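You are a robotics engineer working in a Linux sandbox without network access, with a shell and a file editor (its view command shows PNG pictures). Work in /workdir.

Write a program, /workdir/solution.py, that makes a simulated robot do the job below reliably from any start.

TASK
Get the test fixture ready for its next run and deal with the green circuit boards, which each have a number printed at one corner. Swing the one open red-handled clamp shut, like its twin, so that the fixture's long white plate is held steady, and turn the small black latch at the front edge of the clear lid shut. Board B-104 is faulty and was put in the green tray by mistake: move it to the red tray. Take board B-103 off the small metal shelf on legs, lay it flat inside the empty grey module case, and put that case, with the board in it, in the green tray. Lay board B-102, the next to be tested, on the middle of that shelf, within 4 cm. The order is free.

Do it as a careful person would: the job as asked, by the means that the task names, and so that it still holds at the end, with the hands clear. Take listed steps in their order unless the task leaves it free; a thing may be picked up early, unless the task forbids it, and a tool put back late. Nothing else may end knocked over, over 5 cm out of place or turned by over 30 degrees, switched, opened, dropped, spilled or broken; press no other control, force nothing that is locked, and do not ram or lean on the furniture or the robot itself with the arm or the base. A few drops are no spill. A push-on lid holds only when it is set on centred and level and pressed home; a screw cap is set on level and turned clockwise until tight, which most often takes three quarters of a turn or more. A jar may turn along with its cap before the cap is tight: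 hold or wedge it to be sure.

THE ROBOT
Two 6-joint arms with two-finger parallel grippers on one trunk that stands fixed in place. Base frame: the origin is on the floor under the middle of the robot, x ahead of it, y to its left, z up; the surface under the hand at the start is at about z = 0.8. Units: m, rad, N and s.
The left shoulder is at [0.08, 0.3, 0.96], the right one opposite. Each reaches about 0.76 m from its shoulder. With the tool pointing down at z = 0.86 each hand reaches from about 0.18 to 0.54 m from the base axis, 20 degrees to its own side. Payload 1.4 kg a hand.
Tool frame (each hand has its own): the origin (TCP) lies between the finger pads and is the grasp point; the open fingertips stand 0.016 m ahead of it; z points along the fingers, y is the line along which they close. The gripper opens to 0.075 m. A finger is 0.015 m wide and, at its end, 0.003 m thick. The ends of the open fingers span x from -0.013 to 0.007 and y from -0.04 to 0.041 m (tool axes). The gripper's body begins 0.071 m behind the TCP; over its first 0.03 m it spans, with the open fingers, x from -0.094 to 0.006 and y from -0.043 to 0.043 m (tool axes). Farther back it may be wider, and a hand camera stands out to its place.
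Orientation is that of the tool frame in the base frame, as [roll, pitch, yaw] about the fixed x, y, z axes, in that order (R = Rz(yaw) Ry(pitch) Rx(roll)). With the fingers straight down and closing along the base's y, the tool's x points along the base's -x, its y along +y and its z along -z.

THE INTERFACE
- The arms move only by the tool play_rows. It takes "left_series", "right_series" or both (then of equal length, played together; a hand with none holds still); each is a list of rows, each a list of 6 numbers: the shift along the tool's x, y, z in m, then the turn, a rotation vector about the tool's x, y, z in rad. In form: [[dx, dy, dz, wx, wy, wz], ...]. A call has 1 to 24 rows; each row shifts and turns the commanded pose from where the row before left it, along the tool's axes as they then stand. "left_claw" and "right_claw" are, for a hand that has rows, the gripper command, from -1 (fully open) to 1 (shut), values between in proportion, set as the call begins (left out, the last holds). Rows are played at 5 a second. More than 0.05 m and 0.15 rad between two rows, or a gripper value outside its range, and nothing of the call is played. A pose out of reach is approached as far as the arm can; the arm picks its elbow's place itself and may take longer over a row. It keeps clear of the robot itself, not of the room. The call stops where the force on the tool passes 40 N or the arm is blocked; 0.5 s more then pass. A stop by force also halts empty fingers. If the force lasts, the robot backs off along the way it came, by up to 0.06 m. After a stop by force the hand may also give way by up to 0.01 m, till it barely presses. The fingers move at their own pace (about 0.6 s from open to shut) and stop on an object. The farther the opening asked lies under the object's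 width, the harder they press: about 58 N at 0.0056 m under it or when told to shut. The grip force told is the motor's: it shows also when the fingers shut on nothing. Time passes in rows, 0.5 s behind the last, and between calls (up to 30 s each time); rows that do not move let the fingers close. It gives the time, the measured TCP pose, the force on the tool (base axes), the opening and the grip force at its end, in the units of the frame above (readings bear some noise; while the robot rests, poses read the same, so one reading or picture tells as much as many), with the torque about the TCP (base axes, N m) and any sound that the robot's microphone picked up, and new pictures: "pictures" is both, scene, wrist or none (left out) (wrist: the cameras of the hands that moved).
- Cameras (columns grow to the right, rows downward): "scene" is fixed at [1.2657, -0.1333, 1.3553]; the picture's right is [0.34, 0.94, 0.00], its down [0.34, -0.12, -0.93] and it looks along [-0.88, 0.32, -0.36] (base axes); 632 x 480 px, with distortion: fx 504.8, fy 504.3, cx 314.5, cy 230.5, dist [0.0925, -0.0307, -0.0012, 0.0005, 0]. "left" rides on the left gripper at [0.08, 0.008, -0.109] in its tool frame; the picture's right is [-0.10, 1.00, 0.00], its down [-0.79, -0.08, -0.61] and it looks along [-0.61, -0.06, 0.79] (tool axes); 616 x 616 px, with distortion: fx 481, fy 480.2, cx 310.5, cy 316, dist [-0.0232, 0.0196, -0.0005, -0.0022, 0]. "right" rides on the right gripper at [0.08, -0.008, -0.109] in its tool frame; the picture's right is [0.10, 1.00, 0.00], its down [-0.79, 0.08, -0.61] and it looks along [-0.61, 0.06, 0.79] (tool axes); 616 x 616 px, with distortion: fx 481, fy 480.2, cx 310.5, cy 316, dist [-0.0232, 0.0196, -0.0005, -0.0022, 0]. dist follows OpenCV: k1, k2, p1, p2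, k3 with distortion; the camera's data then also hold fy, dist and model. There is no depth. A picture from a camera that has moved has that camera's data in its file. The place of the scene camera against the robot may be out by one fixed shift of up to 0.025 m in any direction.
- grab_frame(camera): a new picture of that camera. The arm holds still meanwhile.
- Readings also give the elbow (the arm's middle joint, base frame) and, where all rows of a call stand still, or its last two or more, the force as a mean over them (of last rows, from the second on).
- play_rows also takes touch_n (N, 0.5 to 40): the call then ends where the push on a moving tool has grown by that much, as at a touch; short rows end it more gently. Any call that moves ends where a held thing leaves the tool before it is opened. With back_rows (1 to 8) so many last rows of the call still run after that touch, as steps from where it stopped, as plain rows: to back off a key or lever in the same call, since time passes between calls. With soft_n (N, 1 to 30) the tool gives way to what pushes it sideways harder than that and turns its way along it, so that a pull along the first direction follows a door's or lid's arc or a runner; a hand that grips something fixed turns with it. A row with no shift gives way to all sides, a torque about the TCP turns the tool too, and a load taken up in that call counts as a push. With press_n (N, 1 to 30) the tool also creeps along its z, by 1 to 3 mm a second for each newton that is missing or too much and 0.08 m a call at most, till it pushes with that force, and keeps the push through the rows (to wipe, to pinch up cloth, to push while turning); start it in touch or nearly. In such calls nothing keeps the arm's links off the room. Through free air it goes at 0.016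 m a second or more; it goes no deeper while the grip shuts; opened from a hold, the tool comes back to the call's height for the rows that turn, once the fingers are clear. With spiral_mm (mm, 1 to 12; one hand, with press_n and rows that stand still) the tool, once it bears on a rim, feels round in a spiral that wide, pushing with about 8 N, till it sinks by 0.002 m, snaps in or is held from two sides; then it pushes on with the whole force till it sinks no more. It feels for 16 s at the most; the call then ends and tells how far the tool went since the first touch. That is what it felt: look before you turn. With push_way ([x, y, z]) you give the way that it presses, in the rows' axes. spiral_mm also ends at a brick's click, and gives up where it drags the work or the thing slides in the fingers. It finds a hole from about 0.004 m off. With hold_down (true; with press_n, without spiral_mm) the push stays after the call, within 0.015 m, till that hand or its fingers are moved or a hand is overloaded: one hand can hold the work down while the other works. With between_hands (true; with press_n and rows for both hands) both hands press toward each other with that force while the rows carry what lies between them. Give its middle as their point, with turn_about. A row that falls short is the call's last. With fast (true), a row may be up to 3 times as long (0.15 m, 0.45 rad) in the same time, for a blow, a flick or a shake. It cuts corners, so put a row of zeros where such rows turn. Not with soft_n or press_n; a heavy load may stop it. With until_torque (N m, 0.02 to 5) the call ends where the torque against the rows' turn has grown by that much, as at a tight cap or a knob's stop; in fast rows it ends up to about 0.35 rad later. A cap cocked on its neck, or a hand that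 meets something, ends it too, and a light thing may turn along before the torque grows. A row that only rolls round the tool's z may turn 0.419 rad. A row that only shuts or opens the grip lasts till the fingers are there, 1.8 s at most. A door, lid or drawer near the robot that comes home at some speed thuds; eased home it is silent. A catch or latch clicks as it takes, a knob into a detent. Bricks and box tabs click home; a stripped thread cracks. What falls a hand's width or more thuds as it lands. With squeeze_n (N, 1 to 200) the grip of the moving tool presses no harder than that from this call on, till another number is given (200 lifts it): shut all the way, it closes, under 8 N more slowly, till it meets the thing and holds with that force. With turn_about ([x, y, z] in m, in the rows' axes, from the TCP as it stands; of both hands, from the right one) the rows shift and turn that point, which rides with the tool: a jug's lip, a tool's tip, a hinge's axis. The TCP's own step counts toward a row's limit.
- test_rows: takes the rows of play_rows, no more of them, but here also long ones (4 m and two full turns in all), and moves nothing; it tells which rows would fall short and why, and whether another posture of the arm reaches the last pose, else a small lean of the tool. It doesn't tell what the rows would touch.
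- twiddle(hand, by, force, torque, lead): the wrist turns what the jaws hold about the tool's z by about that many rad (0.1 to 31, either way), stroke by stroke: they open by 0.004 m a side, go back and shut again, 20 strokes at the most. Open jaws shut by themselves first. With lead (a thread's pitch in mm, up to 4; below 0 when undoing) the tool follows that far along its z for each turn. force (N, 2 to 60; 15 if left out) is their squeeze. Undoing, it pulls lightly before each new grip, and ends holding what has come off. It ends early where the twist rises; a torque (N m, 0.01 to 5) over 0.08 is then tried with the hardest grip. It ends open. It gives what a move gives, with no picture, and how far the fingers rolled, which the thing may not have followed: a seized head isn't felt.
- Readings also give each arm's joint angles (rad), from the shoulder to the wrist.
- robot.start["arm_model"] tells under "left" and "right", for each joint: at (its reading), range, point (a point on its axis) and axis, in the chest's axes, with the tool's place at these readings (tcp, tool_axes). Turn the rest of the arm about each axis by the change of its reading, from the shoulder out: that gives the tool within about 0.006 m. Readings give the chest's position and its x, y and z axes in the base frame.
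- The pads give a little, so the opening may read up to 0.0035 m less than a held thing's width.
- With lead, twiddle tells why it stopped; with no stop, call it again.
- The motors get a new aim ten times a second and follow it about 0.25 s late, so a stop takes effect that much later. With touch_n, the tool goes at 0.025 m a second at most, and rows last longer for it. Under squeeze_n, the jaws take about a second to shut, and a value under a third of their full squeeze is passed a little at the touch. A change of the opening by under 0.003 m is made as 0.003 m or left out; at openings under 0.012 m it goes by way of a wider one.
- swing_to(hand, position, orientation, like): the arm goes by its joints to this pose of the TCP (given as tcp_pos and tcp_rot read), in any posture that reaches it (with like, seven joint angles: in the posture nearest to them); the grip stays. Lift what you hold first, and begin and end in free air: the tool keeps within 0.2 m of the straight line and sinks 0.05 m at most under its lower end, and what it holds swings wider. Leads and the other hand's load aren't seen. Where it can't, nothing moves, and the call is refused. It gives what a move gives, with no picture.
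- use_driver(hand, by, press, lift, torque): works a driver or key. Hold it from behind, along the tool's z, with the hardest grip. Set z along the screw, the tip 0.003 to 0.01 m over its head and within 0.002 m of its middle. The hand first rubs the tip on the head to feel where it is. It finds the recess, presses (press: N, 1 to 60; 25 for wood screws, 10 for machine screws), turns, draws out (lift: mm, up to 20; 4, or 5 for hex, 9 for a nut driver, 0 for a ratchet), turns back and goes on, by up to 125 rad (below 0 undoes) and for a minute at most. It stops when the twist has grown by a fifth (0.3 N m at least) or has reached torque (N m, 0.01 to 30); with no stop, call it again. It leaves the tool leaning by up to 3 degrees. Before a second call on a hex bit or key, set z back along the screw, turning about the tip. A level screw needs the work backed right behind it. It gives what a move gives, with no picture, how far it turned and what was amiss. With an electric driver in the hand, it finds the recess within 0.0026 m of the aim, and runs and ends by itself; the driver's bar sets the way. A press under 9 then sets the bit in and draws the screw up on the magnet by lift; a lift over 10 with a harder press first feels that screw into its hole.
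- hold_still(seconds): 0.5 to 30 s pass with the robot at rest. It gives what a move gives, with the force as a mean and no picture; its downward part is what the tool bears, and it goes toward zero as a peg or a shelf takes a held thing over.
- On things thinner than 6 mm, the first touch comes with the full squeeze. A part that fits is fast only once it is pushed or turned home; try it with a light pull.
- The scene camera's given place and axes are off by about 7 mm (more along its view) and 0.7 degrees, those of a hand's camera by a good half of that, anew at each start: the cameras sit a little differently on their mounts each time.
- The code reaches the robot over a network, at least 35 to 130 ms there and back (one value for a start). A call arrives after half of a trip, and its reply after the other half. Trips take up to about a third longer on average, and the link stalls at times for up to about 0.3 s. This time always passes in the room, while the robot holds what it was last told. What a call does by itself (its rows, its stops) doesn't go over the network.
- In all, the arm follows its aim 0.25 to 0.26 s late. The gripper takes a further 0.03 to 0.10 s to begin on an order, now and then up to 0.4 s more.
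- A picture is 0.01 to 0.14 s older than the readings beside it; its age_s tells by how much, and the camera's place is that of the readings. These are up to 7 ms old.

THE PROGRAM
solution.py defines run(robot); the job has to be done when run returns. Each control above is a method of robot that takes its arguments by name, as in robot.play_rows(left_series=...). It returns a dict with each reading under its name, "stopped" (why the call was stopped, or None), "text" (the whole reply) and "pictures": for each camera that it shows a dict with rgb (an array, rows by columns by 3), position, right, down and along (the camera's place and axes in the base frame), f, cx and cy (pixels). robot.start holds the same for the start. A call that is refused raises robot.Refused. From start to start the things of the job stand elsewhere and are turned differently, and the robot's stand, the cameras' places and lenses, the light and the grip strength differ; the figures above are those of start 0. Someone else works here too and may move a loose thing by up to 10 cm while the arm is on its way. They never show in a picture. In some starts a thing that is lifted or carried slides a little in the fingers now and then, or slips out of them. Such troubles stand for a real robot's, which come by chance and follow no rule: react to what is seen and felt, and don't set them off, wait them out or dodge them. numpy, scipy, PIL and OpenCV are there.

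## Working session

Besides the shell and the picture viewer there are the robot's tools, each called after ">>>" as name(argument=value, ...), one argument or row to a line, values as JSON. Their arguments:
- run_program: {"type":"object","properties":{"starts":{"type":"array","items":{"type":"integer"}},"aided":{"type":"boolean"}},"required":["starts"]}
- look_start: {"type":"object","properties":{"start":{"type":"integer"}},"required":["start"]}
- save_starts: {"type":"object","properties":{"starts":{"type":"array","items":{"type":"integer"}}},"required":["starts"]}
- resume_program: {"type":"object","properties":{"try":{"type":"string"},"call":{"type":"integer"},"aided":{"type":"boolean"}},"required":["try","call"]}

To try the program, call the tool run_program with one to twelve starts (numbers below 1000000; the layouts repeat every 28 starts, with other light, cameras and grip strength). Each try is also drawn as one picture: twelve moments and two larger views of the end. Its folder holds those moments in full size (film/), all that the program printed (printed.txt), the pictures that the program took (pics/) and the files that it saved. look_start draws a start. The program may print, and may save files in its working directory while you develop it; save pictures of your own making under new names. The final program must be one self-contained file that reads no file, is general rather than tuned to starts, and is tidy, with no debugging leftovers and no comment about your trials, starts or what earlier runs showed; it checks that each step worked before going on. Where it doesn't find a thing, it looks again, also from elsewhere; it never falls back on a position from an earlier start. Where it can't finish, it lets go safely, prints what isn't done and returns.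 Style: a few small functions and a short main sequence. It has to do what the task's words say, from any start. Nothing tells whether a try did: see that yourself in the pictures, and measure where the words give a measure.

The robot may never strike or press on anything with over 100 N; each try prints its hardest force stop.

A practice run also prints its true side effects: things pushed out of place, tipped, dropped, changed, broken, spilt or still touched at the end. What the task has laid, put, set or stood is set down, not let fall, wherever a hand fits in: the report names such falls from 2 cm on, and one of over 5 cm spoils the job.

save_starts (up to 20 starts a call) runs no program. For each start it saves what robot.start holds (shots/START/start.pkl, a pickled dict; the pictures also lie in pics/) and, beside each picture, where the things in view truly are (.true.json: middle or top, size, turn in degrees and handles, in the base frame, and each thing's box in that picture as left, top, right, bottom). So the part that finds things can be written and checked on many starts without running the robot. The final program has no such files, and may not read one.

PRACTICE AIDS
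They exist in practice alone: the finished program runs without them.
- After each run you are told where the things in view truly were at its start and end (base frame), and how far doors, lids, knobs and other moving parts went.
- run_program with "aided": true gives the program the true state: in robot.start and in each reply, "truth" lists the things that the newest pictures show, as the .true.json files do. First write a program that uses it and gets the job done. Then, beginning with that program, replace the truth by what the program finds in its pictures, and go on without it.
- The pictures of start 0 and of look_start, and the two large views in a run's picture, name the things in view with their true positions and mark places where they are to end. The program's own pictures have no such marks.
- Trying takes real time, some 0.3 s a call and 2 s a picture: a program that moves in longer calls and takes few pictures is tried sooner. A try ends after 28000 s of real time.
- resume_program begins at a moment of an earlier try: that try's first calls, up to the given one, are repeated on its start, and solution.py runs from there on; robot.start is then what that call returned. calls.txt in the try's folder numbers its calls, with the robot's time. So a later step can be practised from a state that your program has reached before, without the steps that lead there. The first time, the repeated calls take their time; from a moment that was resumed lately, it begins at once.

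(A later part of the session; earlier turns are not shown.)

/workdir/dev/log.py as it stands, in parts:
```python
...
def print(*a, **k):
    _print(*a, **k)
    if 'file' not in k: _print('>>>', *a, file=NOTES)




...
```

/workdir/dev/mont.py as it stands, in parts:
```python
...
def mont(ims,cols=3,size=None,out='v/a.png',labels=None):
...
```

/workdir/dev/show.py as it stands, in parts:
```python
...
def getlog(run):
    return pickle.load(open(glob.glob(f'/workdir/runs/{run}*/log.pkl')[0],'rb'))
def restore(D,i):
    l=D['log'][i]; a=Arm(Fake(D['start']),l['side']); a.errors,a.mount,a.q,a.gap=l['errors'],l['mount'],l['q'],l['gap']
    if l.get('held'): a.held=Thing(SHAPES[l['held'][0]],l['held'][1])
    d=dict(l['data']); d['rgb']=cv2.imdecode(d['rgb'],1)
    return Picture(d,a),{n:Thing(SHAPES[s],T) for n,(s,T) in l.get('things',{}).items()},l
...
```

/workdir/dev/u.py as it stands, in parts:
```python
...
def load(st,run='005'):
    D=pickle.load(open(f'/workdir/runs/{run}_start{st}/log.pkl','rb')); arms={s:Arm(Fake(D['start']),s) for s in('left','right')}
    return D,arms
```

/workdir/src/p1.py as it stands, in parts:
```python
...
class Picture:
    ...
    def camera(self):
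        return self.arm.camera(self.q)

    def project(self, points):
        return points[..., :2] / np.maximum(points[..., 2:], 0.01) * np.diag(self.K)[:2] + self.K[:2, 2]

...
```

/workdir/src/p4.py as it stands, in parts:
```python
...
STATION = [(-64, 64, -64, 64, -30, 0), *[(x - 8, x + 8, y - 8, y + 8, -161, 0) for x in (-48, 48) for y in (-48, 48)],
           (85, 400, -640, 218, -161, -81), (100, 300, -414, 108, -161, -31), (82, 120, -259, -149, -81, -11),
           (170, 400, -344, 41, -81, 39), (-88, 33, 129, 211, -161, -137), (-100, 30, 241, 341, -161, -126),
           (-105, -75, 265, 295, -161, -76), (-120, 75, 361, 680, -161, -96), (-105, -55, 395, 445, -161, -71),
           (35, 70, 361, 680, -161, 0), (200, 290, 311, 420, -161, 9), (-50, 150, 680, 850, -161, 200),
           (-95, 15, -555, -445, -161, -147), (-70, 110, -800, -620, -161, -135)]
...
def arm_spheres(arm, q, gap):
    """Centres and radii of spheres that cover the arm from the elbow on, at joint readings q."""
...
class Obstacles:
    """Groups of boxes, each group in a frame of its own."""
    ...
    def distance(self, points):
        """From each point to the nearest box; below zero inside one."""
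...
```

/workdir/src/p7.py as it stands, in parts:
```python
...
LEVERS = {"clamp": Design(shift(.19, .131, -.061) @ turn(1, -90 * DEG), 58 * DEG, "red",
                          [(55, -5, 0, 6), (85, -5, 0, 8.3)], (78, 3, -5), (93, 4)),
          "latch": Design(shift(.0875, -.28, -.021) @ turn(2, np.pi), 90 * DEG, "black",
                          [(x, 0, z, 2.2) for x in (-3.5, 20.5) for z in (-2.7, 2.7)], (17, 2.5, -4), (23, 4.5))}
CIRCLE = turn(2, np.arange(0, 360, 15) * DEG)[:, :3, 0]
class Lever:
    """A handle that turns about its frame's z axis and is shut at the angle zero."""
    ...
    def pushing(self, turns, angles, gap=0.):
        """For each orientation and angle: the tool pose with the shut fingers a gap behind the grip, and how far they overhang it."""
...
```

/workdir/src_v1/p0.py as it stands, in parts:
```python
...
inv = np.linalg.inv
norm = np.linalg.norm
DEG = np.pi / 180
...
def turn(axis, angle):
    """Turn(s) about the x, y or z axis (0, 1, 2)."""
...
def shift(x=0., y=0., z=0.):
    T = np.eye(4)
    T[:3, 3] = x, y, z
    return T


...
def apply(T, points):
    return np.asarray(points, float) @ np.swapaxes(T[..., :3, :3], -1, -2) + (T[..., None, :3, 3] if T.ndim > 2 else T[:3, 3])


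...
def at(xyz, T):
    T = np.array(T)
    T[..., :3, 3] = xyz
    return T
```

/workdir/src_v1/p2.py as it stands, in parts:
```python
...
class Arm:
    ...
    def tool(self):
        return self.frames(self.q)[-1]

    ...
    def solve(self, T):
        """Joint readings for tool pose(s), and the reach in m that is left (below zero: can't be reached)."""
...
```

```bash
cd /workdir && cat runs/010_start4/notes.txt runs/010_start1/notes.txt | cut -c1-260
```

```text
[44] look#20 r B-102 | case 0.48/0.31[-0.8 -1.2 -2.7]-0.2 | B-102 0.73/0.56[-4.7 -3.4  3.3]0.0
[46] look#21 r case | case 0.59/0.68[-4.5 -2.4  1.6]-0.3
[50] look#22 l B-103 | shelf 0.49/0.62[-1.5 -8.2 -0. ]0.2 | B-103 0.56/0.45[ 2.3 -8.3 -0.1]0.6
[50] push option left 0.956 [-14.  84.  60.] [64.4 65.  65.7 66.5 67.3 68.1 69. ] [24.  30.7 41.4 46.7 49.3 46.6 38.7] [3.1 3.1 2.9 2.6 2.5 2.4 2.3]
[50] push option right 70.2 [ -42.   90. -105.] [-329.1 -325.3 -317.8 -308.1 -296.5 -284.2 -272. ] [-99. -99. -99. -99. -99. -99. -99.] [1.5 1.5 1.1 0.7 0.2 0.2 0.6]
[53] lever clamp 0.6799536 58 [ 8.3 -8.6  0.1] #23 TRUE 58.0 err [  6.4 -16.    0.5]
[53] push option left 0.977 [-14.  84.  60.] [57.6 58.1 58.7 59.3 59.9 60.6 61.3] [24.1 28.8 38.6 42.9 45.1 43.  34.9] [3.1 3.1 2.9 2.6 2.4 2.4 2.2]
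[54] settle [ 3.  -3.2  1.4] [-0.4 -0.5  0.6]
[55] settle [ 1.4 -3.7 -2.6] [ 0.3 -0.4 -0.2]
[56] settle [-0.5 -0.1 -1.1] [ 0.1  0.3 -0.2]
[57] lever clamp 0.6990607 58 [ 1.6 -0.4  0.5] #24 TRUE 58.0 err [  8.  -16.4   1. ]
[58] settle [-0.8 -1.2 -1.1] [ 0.3  0.4 -0.3]
[60] clamp cmd 58 true 57.6 off [-2.6  3.  -0.5] F [-0.2  2.9 -2.6] 
[62] clamp cmd 49 true 52.6 off [-3.1  7.2  1.2] F [-0.1  3.5 -6.5] 
[64] clamp cmd 41 true 42.5 off [-5.2  5.7  1.9] F [-1.6  2.6 -3.2] 
[66] clamp cmd 32 true 32.6 off [-5.8  4.6  1.8] F [-2.2  3.1 -6.2] 
[68] clamp cmd 23 true 17.4 off [ 8.3 -2.5 -0.3] F [-3.   2.6 -2.7] 
[70] clamp cmd 15 true 12.6 off [7.3 2.6 0.3] F [-0.9  2.3 -5.7] 
[72] clamp cmd 6 true 1.8 off [ 3.4  0.8 -0.1] F [-2.1  0.5 -1.6] 
[74] clamp cmd -3 true 1.7 off [ 1.6 10.8  0.7] F [-3.5  1.4 -0.3] 
[76] clamp cmd -7 true 1.3 off [ 0.3 14.9  0.6] F [-0.4  3.3 -6.5] 
[78] clamp cmd -11 true -0 off [-2.1 17.4  1.1] F [-1.8  6.4 -8.8] 
[80] clamp cmd -15 true -0 off [-3.4 21.1  0.9] F [-3.2  7.4 -3.7] 
[83] lever clamp 0.848473 -1.59e-15 [ 2.3  0.7 -0.1] #36 TRUE -0.0 err [ 10.3 -15.7   0.9]
[83] push option left 70.8 [42. 30. 15.] [-188.  -182.1 -180.  -175.7 -169.3 -160.6 -153.6] [-99. -99. -99. -99. -99. -99. -99.] [4.  4.  4.1 4.  3.4 1.3 0.3]
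[83] push option right 3.56 [ 21.  54. -45.] [25.4 32.7 38.7 44.  48.6 52.2 53.6] [ 6.   8.2 11.7 15.9 20.6 25.1 26.2] [2.7 2.7 0.8 0.  0.  0.  0. ]
[88] lever latch 0.51810557 90 [-2.3  9.8 -3.2] #37 TRUE 90.0 err [-3.2  2.  -3.3]
[88] push option right 5.51 [ 21.  54. -45.] [25.4 32.8 38.8 44.  48.6 52.1 53.5] [ 2.8  6.9 11.  16.1 21.3 22.2 19. ] [2.6 2.6 0.7 0.  0.  0.  0. ]
[89] settle [0.5 2.5 0.8] [-0.2 -0.2 -0.3]
[90] lever latch 0.55241203 90 [ 0.2 -0.1 -0.3] #38 TRUE 90.0 err [-3.   1.8 -3.7]
[91] settle [-0.1  1.4 -0.3] [-0.1 -0.2 -0.2]
[93] latch cmd 90 true 84.7 off [-1.2  3.5  2.7] F [-1.8 10.   0.2] 
[95] latch cmd 77 true 72.5 off [-1.1  0.6  5.2] F [-3.1  6.5 -0.2] 
[97] latch cmd 63 true 63.5 off [-1.2  0.5  4.3] F [-5.9  6.6  1.2] 
[99] latch cmd 50 true 60.5 off [-1.5  3.5  5.1] F [-5.8  3.7  1.4] 
[101] latch cmd 37 true 55.4 off [-2.4  4.4  5.6] F [-8.7  4.6  1.6] 
[103] latch cmd 24 true 37.5 off [-0.7  5.3  5.1] F [-5.6  1.2 -0.5] 
[105] latch cmd 10 true 15.2 off [0.3 4.2 2.2] F [-4.   2.3  0.5] 
[107] latch cmd -3 true -0 off [ 1.3  4.8 -1.4] F [-6.4  1.2  1.1] 
[109] latch cmd -14 true -0 off [-1.   8.3 -2.4] F [1.6 5.8 1.2] 
[111] latch cmd -26 true -0 off [-3.4 10.3 -1.1] F [ 4.  10.6  0.9] 
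[113] latch cmd -37 true -0 off [-7.2 12.3 -1.2] F [-1.6 11.2  3.9] 
[116] lever latch 0.70415014 -4 [ 1.7 -0.4  0.3] #50 TRUE -0.0 err [-1.3  1.5 -3.3]
[116] real 130 sim 181
[44] look#20 r B-102 | B-102 0.72/0.62[-3.3 -1.3  0.6]0.4
[46] look#21 r case | case 0.48/0.72[-3.1 -1.9  0.9]-0.1
[49] look#22 l B-103 | B-103 0.54/0.54[ 5.7 -4.3  0.6]-1.0
[49] push option left 1.45 [ 0. 90. 60.] [24.7 24.5 23.7 22.  19.7 16.9 13.7] [14.8 21.6 31.3 36.5 39.  36.3 30.7] [2.8 2.8 2.7 2.5 2.5 2.6 2.5]
[49] push option right 70.1 [ -42.   90. -105.] [-259.  -255.5 -248.7 -240.  -229.9 -218.9 -207.7] [-99. -99. -99. -99. -99. -99. -99.] [0.5 0.5 0.2 0.  0.  0.  0. ]
[52] lever clamp 0.83818847 58 [14.5 -0.6  4.8] #23 TRUE 58.0 err [ 5.4 -7.8  4.8]
[52] push option left 3.44 [  14.   84. -105.] [11.5 11.6 11.4 10.5  9.   7.1  5. ] [ 4.4 10.3 24.8 31.8 33.  36.4 33.3] [2.7 2.7 2.3 1.9 1.3 1.2 1.5]
[58] settle [-0.1 -5.4  1.7] [ 0.1  0.7 -0.3]
[59] settle [ 0.3 -3.8  0.9] [-0.1  0.4 -0.3]
[60] settle [-0.2  0.4 -1.8] [-0.2 -0.2  0.3]
[61] lever clamp 0.6550188 58 [-2.9  4.7 -1.2] #24 TRUE 58.0 err [ 2.5 -3.1  3.6]
[62] STOPPED time: 140.1
left_tcp_pos: [0.8113, 0.2649, 0.9236]
left_tcp_rot: [-1.749, -0.262, -1.435]
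left_wrist_force: [3.5, -0.7, 0.7]
left_ft_torque: [-0.01, 0.37, 0.15]
left_finger_gap: 0.0
left_gripper_force: 0.2
left_joint angles: [0.012, 1.271, 0.0, 0.885, -0.412, 1.672, 1.854]
left_elbow: [0.332, 0.296, 1.038]
right_tcp_pos: [0.2257, -0.4161, 1.0298]
right_tcp_rot: [-3.14, 0.286, 2.473]
right_wrist_fo
[62] trouble stopped in row 12 (left hand): the force on the tool passed its limit at 46 N (the readings are from after the stop); the commanded pose is now the measured one
[62] push option left 70.8 [42. 30. 15.] [-306.5 -300.9 -298.6 -295.1 -289.2 -280.4 -272.8] [-99. -99. -99. -99. -99. -99. -99.] [4.4 4.4 4.1 4.1 3.7 1.5 0. ]
[62] push option right 3.77 [ 28.  54. -45.] [18.3 25.8 31.4 37.3 42.3 46.9 50.1] [ 6.   8.5 12.  16.6 21.2 25.6 26.5] [3.2 3.2 1.4 0.  0.  0.  0. ]
[68] lever latch 0.5269902 90 [7.2 3.3 1.6] #25 TRUE 90.0 err [-3.2 -3.7  1.6]
[68] push option right 3.67 [ 21.  54. -60.] [23.5 31.1 37.2 43.1 49.4 55.2 58.6] [ 7.6  7.6  7.6 10.1 14.9 19.5 20.4] [6.8 6.8 4.8 4.1 3.4 2.4 0. ]
[69] settle [ 0.3 -2.2 -4.1] [-0.6  0.3  0.5]
[70] settle [ 0.5  1.4 -0. ] [-0.1  0.1 -0.4]
[71] lever latch 0.55347353 90 [0.8 1.6 1. ] #26 TRUE 90.0 err [-2.4 -2.1  2.6]
[72] settle [ 1.6  0.1 -1.4] [ 0.2  0.1 -0.4]
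[73] settle [-0.8  0.3  0.2] [-0.4  0.2  0.2]
[75] latch cmd 90 true 84.4 off [0.  2.7 0.4] F [0.4 9.8 1.8] 
[77] latch cmd 77 true 74.6 off [-0.9  0.6  1.1] F [-3.   8.9  0.5] 
[79] latch cmd 63 true 69.2 off [-1.3  2.3  2.5] F [-4.3  8.6  0.4] 
[81] latch cmd 50 true 59.5 off [-0.8  0.5  2.2] F [-6.9  4.8  1.2] 
[83] latch cmd 37 true 53 off [0.3 2.2 2.3] F [-6.8  5.2  0.3] 
[85] latch cmd 24 true 46.2 off [-1.2  4.3  3. ] F [-4.6  2.5 -0.2] 
[87] latch cmd 10 true 29.6 off [ 0.7  5.1 -2. ] F [-6.2  1.6  0.4] 
[89] latch cmd -3 true 9.5 off [ 3.2  3.  -3.8] F [-7.   0.5 -0.7] 
[91] latch cmd -14 true -0 off [ 1.8  5.  -3.7] F [-4.6  0.9 -0.9] 
[93] latch cmd -26 true -0 off [-1.   7.8 -5. ] F [4.2 6.5 0.5] 
[95] latch cmd -37 true -0 off [-3.4  9.8 -4. ] F [1.9 8.2 2.3] 
[98] lever latch 0.56808984 2 [ 1.9 -1.3 -1.8] #38 TRUE -0.0 err [-0.5 -3.4  0.8]
[98] real 123 sim 191
```

```bash
cd /workdir && ls runs/010_start1 runs/010_start1/film && sed -n 58,66p runs/010_start1/calls.txt | cut -c1-400 && cat > dev/t34.py <<'E'
from show import *
from p7 import *
ims=[]
for run,idx in (('010_start1',(23,24,25,26,38)),('010_start4',(23,24,36,37,38,50))):
    D=getlog(run)
    for i in idx:
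        pic,_,l=restore(D,i); im=pic.rgb[...,::-1].astype(np.uint8).copy(); n,F,a,F0=l['lever']
        S=np.divide(LEVERS[n].spheres,1000); c=apply(inv(pic.camera())@F@turn(2,a),S[:,:3]); rim=pic.project(c+CIRCLE[:,None]*S[:,3:])
        cv2.polylines(im,[cv2.convexHull(np.int32(16*rim.reshape(-1,2)))],True,(0,255,0),1,cv2.LINE_AA,4); ims.append(im[:400])
mont(ims,3)
E
./py dev/t34.py
```

```text
runs/010_start1:
calls.txt
film
film.png
log.pkl
notes.txt
pics
printed.txt
solution.py

runs/010_start1/film:
00_0s.png
01_12s.png
02_26s.png
03_38s.png
04_51s.png
05_90s.png
06_102s.png
07_120s.png
08_140s.png
09_161s.png
10_181s.png
11_191s.png
58 133.8 s play_rows
59 135.0 s play_rows
60 136.2 s play_rows
61 136.4 s grab_frame
62 140.1 s play_rows
63 143.1 s play_rows
64 144.6 s play_rows
65 149.9 s play_rows
66 151.4 s play_rows
```

View /workdir/v/a.png

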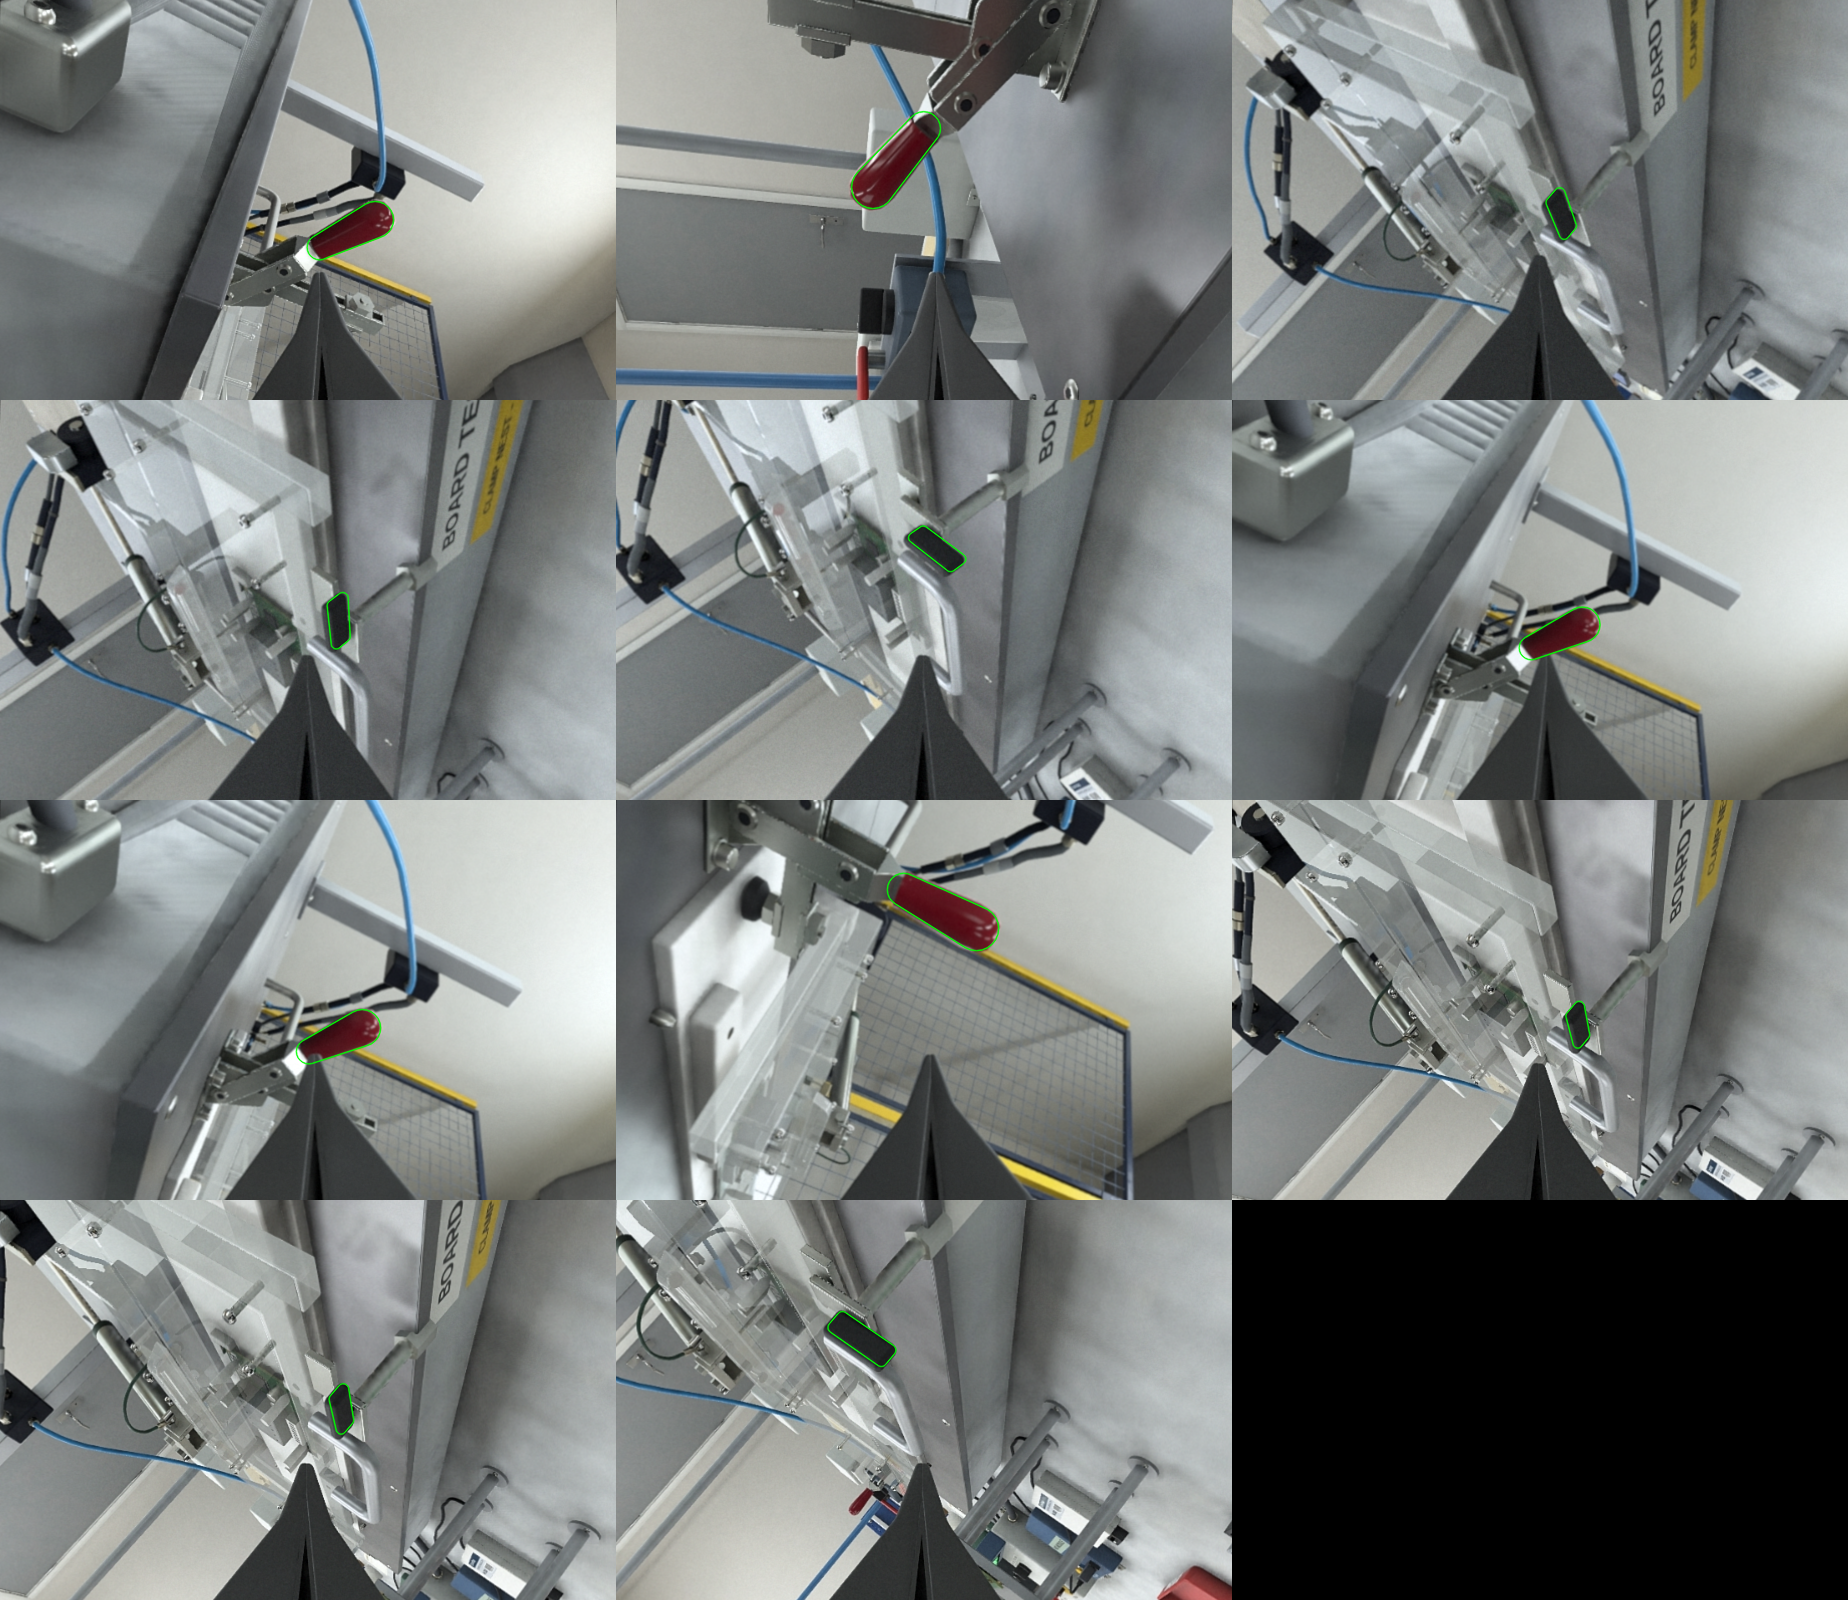

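View /workdir/runs/010_start1/film/08_140s.png

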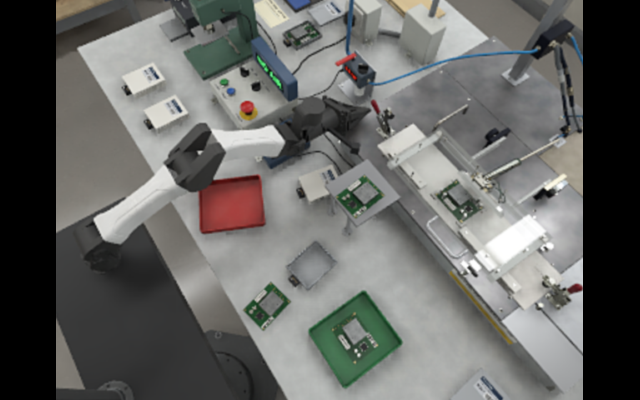

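```bash
cd /workdir && cat > dev/t35.py <<'E'
from show import *
from p7 import *
D=getlog('010_start1'); pic,_,l=restore(D,24); a=pic.arm; n,F,ang,F0=l['lever']
L=Lever('clamp',np.eye(4)); L.frame=F
R=at((0,0,0),a.tool())[None]; T=L.pushing(R,[L.angle],.008)[0][0,0]
st=F@inv(LEVERS['clamp'].frame); print(st[:3,3],T[:3,3],T[:3,:3])
q=a.solve(T)[0]; c,r=arm_spheres(a,q,0); print(q/DEG)
for b in STATION:
    d=Obstacles([(st,[np.divide(b,1000)])]).distance(c)-r; i=d.argmin()
    if d[i]<.04: print(b,d[i]*1000,i,apply(inv(T),c[i])*1000,r[i],apply(inv(st),c[i])*1000)
print(a.mount[:3,3])
E
./py dev/t35.py; grep -A16 STOPPED runs/010_start1/notes.txt | head -5; ls runs/010_start1/pics | head -50 | tr '\n' ' '
```

```text
[0.64 0.06 0.96] [0.82 0.27 0.93] [[ 0.13 -0.08  0.99]
 [-0.96 -0.26  0.1 ]
 [ 0.25 -0.96 -0.11]]
[  -0.69   78.72   41.48  -23.33   -7.11 -105.94]
(-64, 64, -64, 64, -30, 0) 33.054489850997925 154 [  81.32    5.32 -102.13] 0.024 [ 87.32 116.07  -8.41]
(85, 400, -640, 218, -161, -81) 14.313091844320297 145 [-30.67  14.   -72.  ] 0.019 [101.94 224.33 -48.29]
(100, 300, -414, 108, -161, -31) 3.1385610103607173 154 [  81.32    5.32 -102.13] 0.024 [ 87.32 116.07  -8.41]
(-105, -75, 265, 295, -161, -76) 10.14894962310791 7 [ -53.07   -1.84 -238.42] 0.055 [-64.22 232.59 -20.52]
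[ 0.08  0.01 -0.1 ]
[62] STOPPED time: 140.1
left_tcp_pos: [0.8113, 0.2649, 0.9236]
left_tcp_rot: [-1.749, -0.262, -1.435]
left_wrist_force: [3.5, -0.7, 0.7]
left_ft_torque: [-0.01, 0.37, 0.15]
000_left.json 000_left.png 000_right.json 000_right.png 000_scene.json 000_scene.png 004_left.json 004_left.png 006_left.json 006_left.png 008_left.json 008_left.png 011_left.json 011_left.png 013_left.json 013_left.png 015_left.json 015_left.png 018_left.json 018_left.png 020_left.json 020_left.png 022_left.json 022_left.png 025_left.json 025_left.png 029_right.json 029_right.png 031_right.json 031_right.png 033_right.json 033_right.png 036_right.json 036_right.png 038_right.json 038_right.png 040_right.json 040_right.png 043_right.json 043_right.png 045_right.json 045_right.png 047_right.json 047_right.png 050_right.json 050_right.png 053_right.json 053_right.png 055_right.json 055_right.png 
```

```bash
cd /workdir && cat > dev/t36.py <<'E'
from show import *
from p7 import *
R=[(('latch' if 'latch' in tag else 'clamp'),p,piv,(90 if 'latch' in tag else 58)) for st,tag,p,piv in pickle.load(open('dev/levers.pkl','rb'))]
for run,idx in (('010_start1',(23,24,25,26,38)),('010_start4',(23,36,37,38,50))):
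    D=getlog(run)
    for i in idx:
        pic,_,l=restore(D,i); n=l['lever'][0]; tr=l['truth']; tr=tr['things'] if isinstance(tr,dict) else tr
        t=next(t for t in tr if t['name']==('lid latch' if n=='latch' else 'console-side clamp lever')); pic.arm.robot=None; R.append((n,pic,t['pivot'],t['now']))
pickle.dump(R,open('dev/levers2.pkl','wb'))
def key(p,black):
    r,g,b=np.moveaxis(p.rgb/p.white+.02,-1,0)
    return np.clip((2.1-2.2*(r+g+b)) if black else r/g-1.2,0,1)
D=np.c_[np.cos(np.arange(36)*10*DEG),np.sin(np.arange(36)*10*DEG)]
def spheres(black,s):
    if black:
        x0,x1,h,z0,z1,r=s; return np.array([(x,y,z,r) for x in(x0,x1) for y in(-h,h) for z in(z0,z1)])
    x0,r0,x1,r1,y,w=s
    return np.array([(x0,y+r0*np.cos(a),w*r0*np.sin(a),0) for a in np.arange(12)*30*DEG]+[(x1,y,0,r1)])
A=[]
for black,s0 in((1,[-4.5,21.5,2,-3,3,1]),(0,[54,6,85,8,-5,1])):
    V=[];ims=[]
    for n,p,piv,ang in R:
        if (n=='latch')!=black: continue
        F=shift(*piv)@(shift(-.0005,0,.049)@turn(2,np.pi) if black else turn(1,-np.pi/2))@turn(2,ang*DEG); T=inv(p.camera())@F
        k=key(p,black); m=cv2.morphologyEx((k>.4).astype(np.uint8),cv2.MORPH_OPEN,np.ones((5,5))) if black else (k>.4).astype(np.uint8)
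        n,lab,stats,cen=cv2.connectedComponentsWithStats(m); uv=p.project(apply(T,spheres(black,s0)[:,:3].mean(0)/1000))
        i=np.argmin(norm(cen-uv,axis=1)+1000*(stats[:,4]<400)+1000*(np.arange(n)==0)); pts=np.argwhere(lab==i)[:,::-1]
        V.append((p,T,(pts@D.T).max(0)+.2,k,cen[i]))
    def sup(p,T,s,t):
        S=spheres(black,s)/1000; c=apply(T,S[:,:3])+t/1000; return (p.project(c)@D.T+(S[:,3]/c[:,2]*p.K[0,0])[:,None]).max(0)
    def res(x):
        s=x[:6]; t=x[6:].reshape(-1,3)
        return np.concatenate([(sup(p,T,s,ti)-h)/2 for (p,T,h,k,c),ti in zip(V,t)]+[t.ravel()/5,(s-s0)/5])
    x=least_squares(res,np.r_[s0,np.zeros(3*len(V))]); x=least_squares(res,x.x,loss='soft_l1',f_scale=.5); print(x.x[:6],x.x[6:].reshape(-1,3).mean(0),2*np.std(x.fun[:36*len(V)])); print(x.x[6:].reshape(-1,3).T)
    for (p,T,h,k,c),ti in zip(V,x.x[6:].reshape(-1,3)):
        S=spheres(black,x.x[:6])/1000; cc=apply(T,S[:,:3])+ti/1000; P=(p.project(cc)[:,None]+D*(S[:,3]/cc[:,2]*p.K[0,0])[:,None,None]).reshape(-1,2)
        u,v=c.astype(int); im=cv2.resize(cv2.getRectSubPix(np.ascontiguousarray(p.rgb[...,::-1]).astype(np.uint8),(121,101),(int(u),int(v))),None,fx=2,fy=2)
        cv2.polylines(im,[cv2.convexHull(((P-(u-60,v-50))*2+1).astype(np.int32))],True,(0,255,0)); A.append(im)
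mont(A,8)
E
./py dev/t36.py
```

```text
[-4.36 20.08  0.64 -1.9   3.39  1.68] [-0.11  0.36  0.11] 0.8119761040423428
[[  0.54  -2.28  -8.85 -11.61   0.52   2.78  -2.34   4.71  -1.23   0.63   0.53   0.11  -0.33   5.27   5.1    4.73]
 [  0.88   3.6    1.54   1.71   0.87   1.88   0.86  -0.71   4.3    0.57  -2.61  -1.79  -3.06  -1.29  -2.2    1.24]
 [  0.77  -5.55  -2.08   2.65  -5.87  -7.89  -0.63  -0.91   0.84   1.05   8.3    9.7    2.47   2.47   2.57  -6.19]]
[54.25  5.78 84.02  8.04 -9.74  0.73] [-0.74  0.5   0.77] 0.5743050371620246
[[-3.65 -3.33 -5.51  1.26 -6.82  1.46  8.23  5.88  3.49 -1.64 -1.02 -7.1  -0.91]
 [ 2.53  2.28  5.99 -1.64 -1.91 -3.14  1.99 -1.71 -0.98  1.11 -1.58  2.56  1.  ]
 [-0.68 -9.48  1.38  5.45  4.67 -2.53 -9.53 -3.72  0.43 -1.27  4.94 13.16  7.23]]
```

View /workdir/v/a.png

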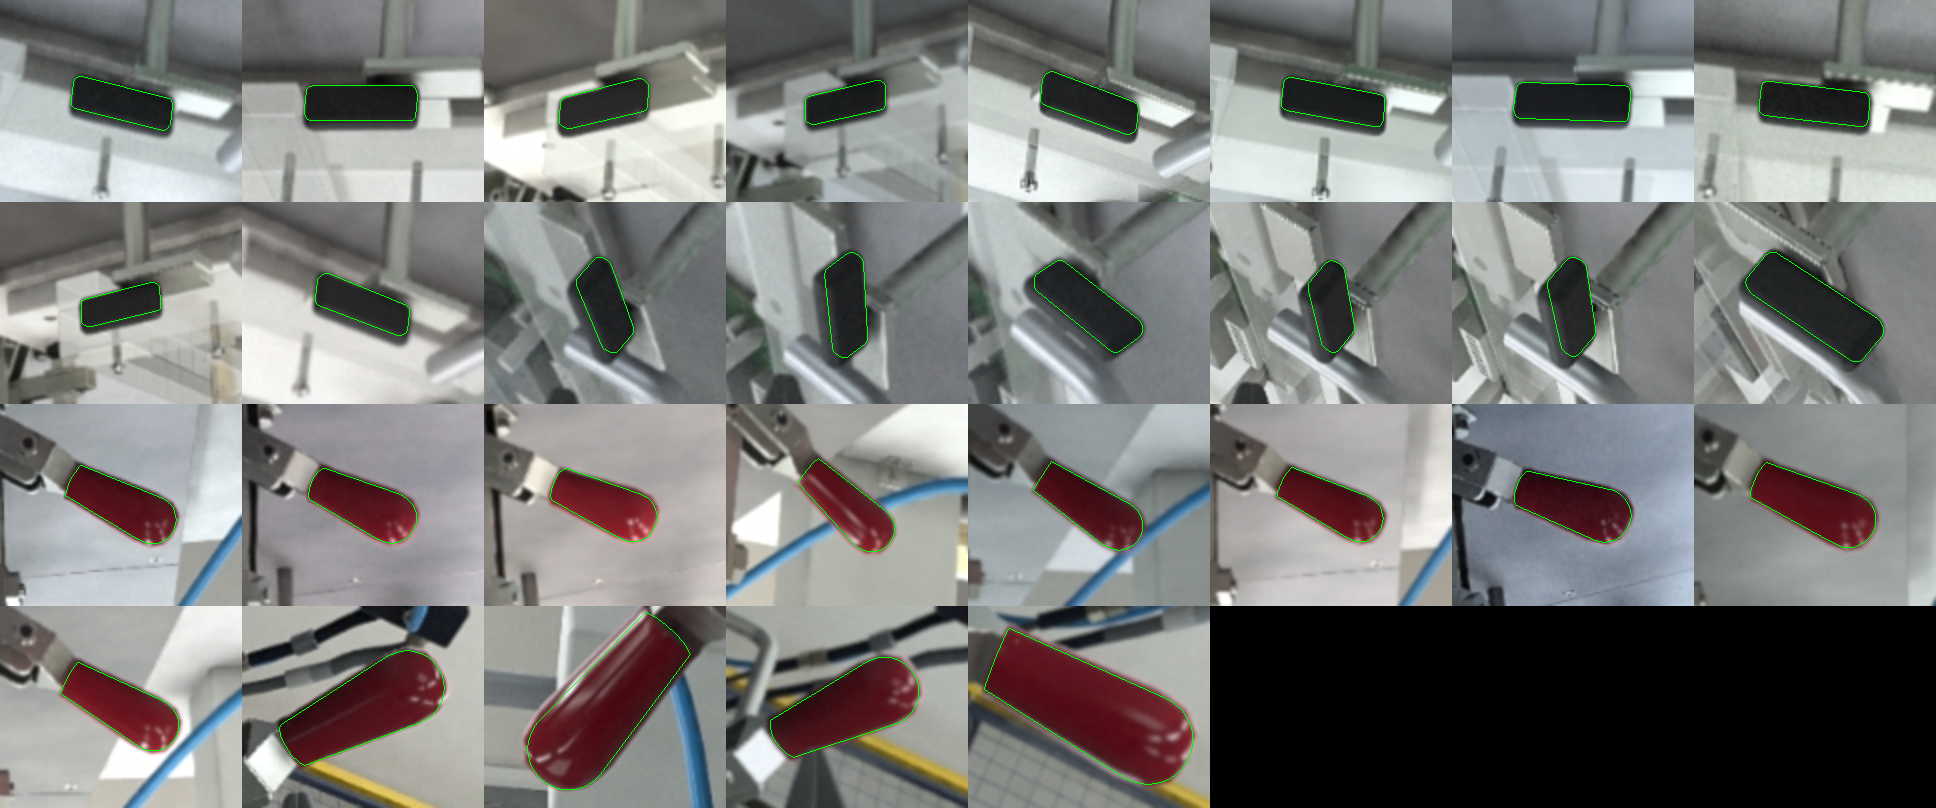

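```bash
cd /workdir && cat > dev/t37.py <<'E'
from show import *
from p7 import *
from scipy.optimize import minimize
from multiprocessing import Pool
cv2.setNumThreads(1)
R=pickle.load(open('dev/levers2.pkl','rb'))
def key(p,black):
    r,g,b=np.moveaxis(p.rgb/p.white,-1,0)
    return np.clip(1.2-0.6*(r+g+b) if black else 3*(r-g),0,1).astype(np.float32)
def spheres(black,s):
    if black:
        x0,x1,h,z,r=s; return np.array([(x,y,zz,r) for x in(x0,x1) for y in(-h,h) for zz in(-z,z)])
    x0,r0,x1,r1,w=s
    return np.array([(x0,-5+y,z,1) for y,z in((-r0,0),(r0,0),(0,w),(0,-w))]+[(x1,-5,0,r1)])
def match(p,k,T,S,depths,n):
    c=apply(T,S[:,:3]); m=c.mean(0); W=cv2.getRectSubPix(k,(161+2*n,161+2*n),tuple(p.project(m))); out=[]
    for d in depths:
        near=m/norm(m)*d; rim=p.project(c+near+CIRCLE[:,None]*S[:,3:])-p.project(m)+80
        mask=cv2.resize(cv2.fillConvexPoly(np.zeros((483,483),np.float32),cv2.convexHull(np.int32(48*rim.reshape(-1,2)+16)),1,shift=4),(161,161),interpolation=cv2.INTER_AREA)
        K=mask-cv2.GaussianBlur(mask,(0,0),3); sc=cv2.matchTemplate(W,2*K/abs(K).sum(),cv2.TM_CCORR); i,j=np.unravel_index(sc.argmax(),sc.shape)
        out.append((sc.max(),d,near+np.r_[(j-n)*m[2]/p.K[0,0],(i-n)*m[2]/p.K[0,0],0]))
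    return out
def job(black):
    s0=np.array([-4,20.5,1,3,2] if black else [55,5,84.5,8.5,3.5]); V=[]
    for n,p,piv,ang in R:
        if (n=='latch')!=black: continue
        F=shift(*piv)@(shift(-.0005,0,.049)@turn(2,np.pi) if black else turn(1,-np.pi/2))@turn(2,ang*DEG); T=inv(p.camera())@F; k=key(p,black)
        sc,d,t=max(match(p,k,T,spheres(black,s0)/1000,[0],60),key=lambda o:o[0]); V.append((p,k,shift(*t)@T))
    ds=np.arange(-.015,.0151,.003)
    def best(s): return [max(match(p,k,T,spheres(black,s)/1000,ds,4),key=lambda o:o[0]-.01*(o[1]/.005)**2) for p,k,T in V]
    r=minimize(lambda s:-np.mean([o[0]-.01*(o[1]/.005)**2 for o in best(s)]),s0,method='Nelder-Mead',options=dict(maxfev=140,initial_simplex=np.vstack([s0,s0+np.eye(5)*.7])))
    B=[max(match(p,k,T,spheres(black,r.x)/1000,ds,4),key=lambda o:o[0]) for p,k,T in V]; print(r.x,r.fun,'\n',np.array([b[0] for b in B]),'\n',np.array([b[1]*1000 for b in B])); A=[]
    for (p,k,T),b in zip(V,B):
        S=spheres(black,r.x)/1000; c=apply(T,S[:,:3])+b[2]; P=p.project(c+CIRCLE[:,None]*S[:,3:]).reshape(-1,2); u,v=P.mean(0).astype(int)
        im=cv2.resize(cv2.getRectSubPix(np.ascontiguousarray(p.rgb[...,::-1]).astype(np.uint8),(121,101),(int(u),int(v))),None,fx=2,fy=2)
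        cv2.polylines(im,[cv2.convexHull(((P-(u-60,v-50))*2+1).astype(np.int32))],True,(0,255,0)); A.append(im)
    return A
if __name__=='__main__': mont(sum(Pool(2).map(job,(1,0)),[]),8)
E
time ./py dev/t37.py
```

```text
[55.14  5.16 84.25  8.33  4.02] -0.5861986093704517 
 [0.66 0.65 0.63 0.59 0.63 0.67 0.63 0.7  0.68 0.49 0.46 0.43 0.53] 
 [ -0. -15.  -0.   9.  12.  -0.  -6.  -6.  -0.   3.   6.  12.  12.]
[-3.58 20.32  0.46  3.35  2.26] -0.5499950062155723 
 [0.56 0.51 0.56 0.65 0.56 0.58 0.58 0.6  0.63 0.55 0.52 0.49 0.5  0.55 0.51 0.53] 
 [ 3. -3. -0. 15. -3. -9.  3.  3. -0. -0.  6.  3. -0. -0. -3. -6.]
real	0m30.874s
user	0m54.332s
sys	0m0.309s
```

View /workdir/v/a.png

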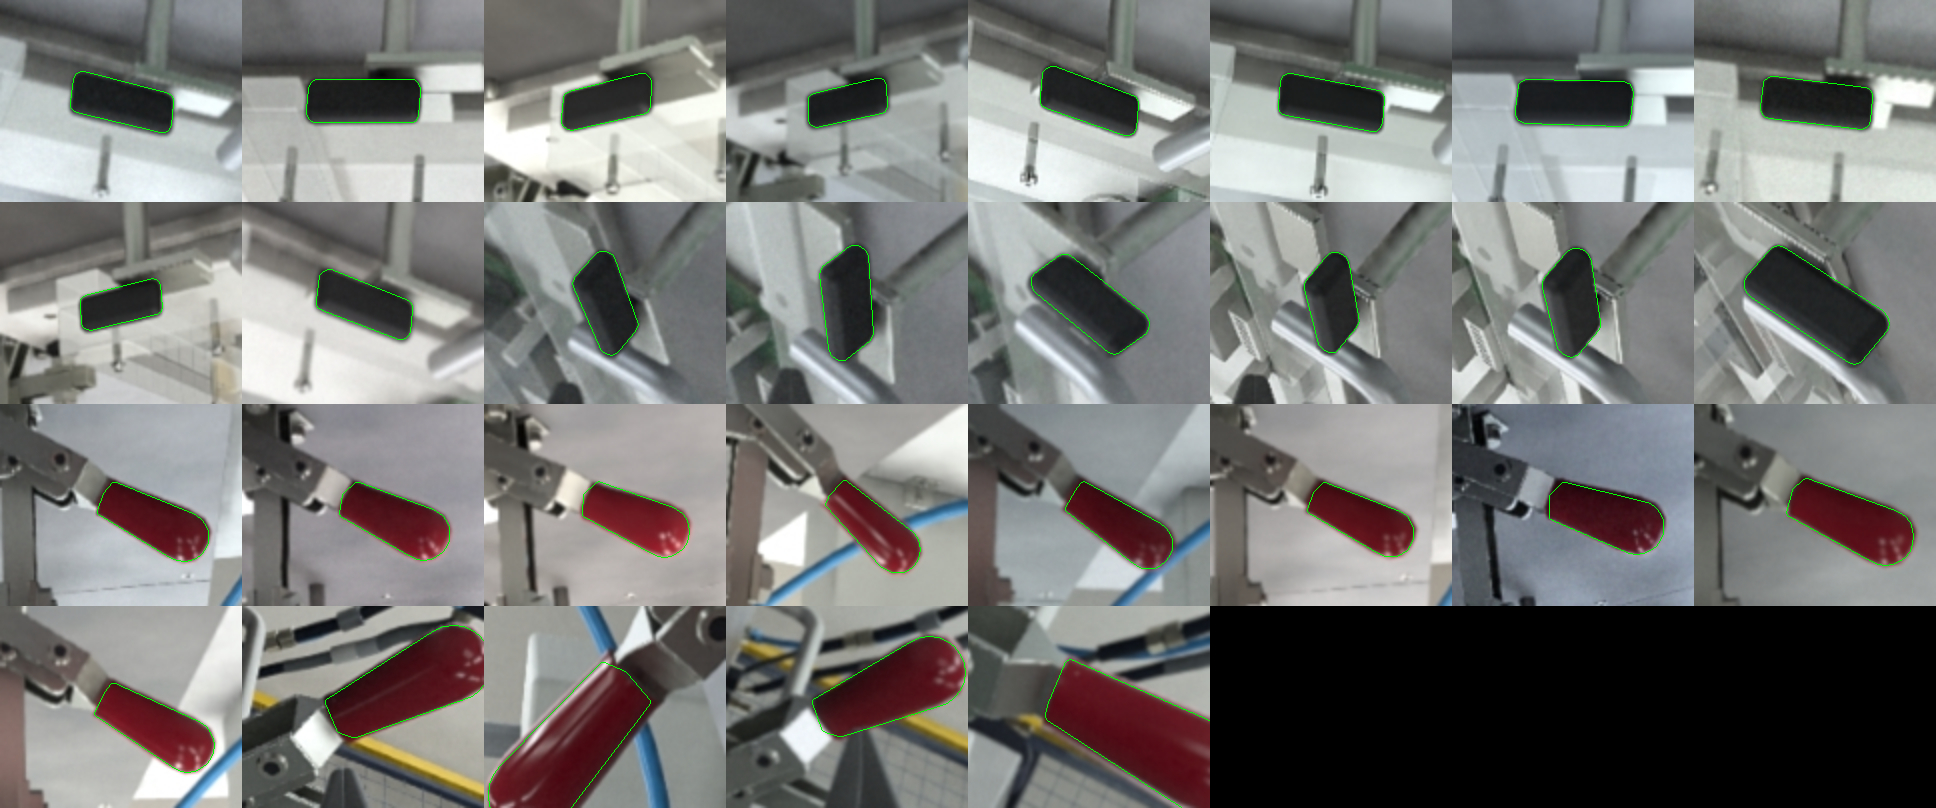

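```bash
cd /workdir && cat > dev/t38.py <<'E'
from t37 import *
for run,name,idx in (('010_start4','clamp',(23,24,25,26,28,30,31,33,35,36)),('010_start4','latch',(37,38,39,41,43,45,46,49,50)),('010_start1','latch',(25,26,27,30,33,35,37,38))):
    D=getlog(run); black=name=='latch'; S=spheres(black,[-3.6,20.3,.5,3.35,2.25] if black else [55.1,5.2,84.3,8.3,4])/1000
    for i in idx:
        p,_,l=restore(D,i); tr=l['truth']; tr=tr['things'] if isinstance(tr,dict) else tr
        t=next(t for t in tr if t['name']==('lid latch' if black else 'console-side clamp lever'))
        F=shift(*t['pivot'])@(shift(-.0005,0,.049)@turn(2,np.pi) if black else turn(1,-np.pi/2))@turn(2,t['now']*DEG); T=inv(p.camera())@F
        c=apply(T,S[:,:3]).mean(0); k=key(p,black); f=1
        if c[2]<.16:
            f=.5; k=cv2.resize(k,None,fx=f,fy=f,interpolation=cv2.INTER_AREA); p.K=np.diag([f,f,1])@p.K; p.K[:2,2]-=.25
        sc,d,o=max(match(p,k,T,S,np.arange(-.02,.0201,.001),60),key=lambda o:o[0])
        print(name,i,t['now'],f'{c[2]*1000:.0f} {sc:.2f} d={d*1000:.0f}',p.camera()[:3,:3]@o*1000)
E
./py dev/t38.py
```

```text
clamp 23 58.0 223 0.45 d=18 [  8.03 -17.06   1.19]
clamp 24 58.0 213 0.41 d=20 [ 10.42 -17.29   1.76]
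clamp 25 57.6 151 0.25 d=20 [  8.62 -18.99   3.66]
clamp 26 52.6 152 0.24 d=20 [  9.1  -18.67   3.74]
clamp 28 32.6 151 0.18 d=19 [  8.23 -18.07   3.68]
clamp 30 12.6 149 0.20 d=20 [  9.43 -18.32   2.39]
clamp 31 1.8 147 0.19 d=20 [  9.24 -18.47   2.46]
clamp 33 1.3 145 0.21 d=20 [  8.77 -19.23   2.26]
clamp 35 -0.0 142 0.20 d=20 [  7.89 -20.36   1.94]
clamp 36 -0.0 157 0.70 d=15 [  6.11 -12.23   0.42]
latch 37 90.0 210 0.53 d=6 [-1.1   6.14 -3.71]
latch 38 90.0 199 0.50 d=3 [-1.63  3.16 -3.35]
latch 39 84.7 147 0.43 d=16 [ 0.24 16.32 -4.8 ]
latch 41 63.5 153 0.45 d=20 [ 1.57 19.92 -6.01]
latch 43 55.4 156 0.41 d=20 [ 2.02 19.91 -5.28]
latch 45 15.2 159 0.45 d=-2 [-5.81 -0.1  -0.52]
latch 46 -0.0 158 0.42 d=-1 [-4.54  0.44 -0.77]
latch 49 -0.0 156 0.41 d=3 [-3.86  4.57 -0.81]
latch 50 -0.0 183 0.53 d=-6 [-5.   -4.61 -0.31]
latch 25 90.0 212 0.52 d=5 [ 2.75  4.08 -0.45]
latch 26 90.0 203 0.50 d=6 [3.39 5.13 0.04]
latch 27 84.4 150 0.41 d=20 [ 7.92 17.5  -5.47]
latch 30 59.5 160 0.41 d=20 [ 9.27 16.52 -6.55]
latch 33 29.6 165 0.24 d=0 [0.28 0.23 1.18]
latch 35 -0.0 160 0.34 d=12 [ 7.49  9.58 -1.51]
latch 37 -0.0 158 0.44 d=20 [11.76 15.95 -3.6 ]
latch 38 -0.0 205 0.50 d=2 [ 3.36  0.49 -0.58]
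```

```bash
cd /workdir && sed -i 's/np.arange(-.02,.0201,.001)/np.arange(-.02,.0401,.001)/' dev/t38.py && ./py dev/t38.py | head -12 && cat > dev/t39.py <<'E'
from show import *
D=getlog('010_start4'); ims=[restore(D,i)[0].rgb[100:380,160:460,::-1].astype(np.uint8) for i in (25,27,29,31,33,35,39,41,43,45,46,49)]
mont(ims,6)
E
./py dev/t39.py
```

```text
clamp 23 58.0 223 0.45 d=18 [  8.03 -17.06   1.19]
clamp 24 58.0 213 0.41 d=21 [ 11.3  -17.7    2.28]
clamp 25 57.6 151 0.27 d=37 [ 21.12 -29.61   9.09]
clamp 26 52.6 152 0.26 d=39 [ 23.43 -30.25   9.58]
clamp 28 32.6 151 0.20 d=40 [ 23.78 -31.22   9.85]
clamp 30 12.6 149 0.20 d=25 [ 12.91 -21.91   2.54]
clamp 31 1.8 147 0.20 d=36 [ 20.82 -29.71   2.03]
clamp 33 1.3 145 0.22 d=39 [ 23.06 -31.96   1.57]
clamp 35 -0.0 142 0.22 d=31 [ 16.09 -27.82   1.53]
clamp 36 -0.0 157 0.70 d=15 [  6.11 -12.23   0.42]
latch 37 90.0 210 0.53 d=6 [-1.1   6.14 -3.71]
latch 38 90.0 199 0.50 d=3 [-1.63  3.16 -3.35]
```

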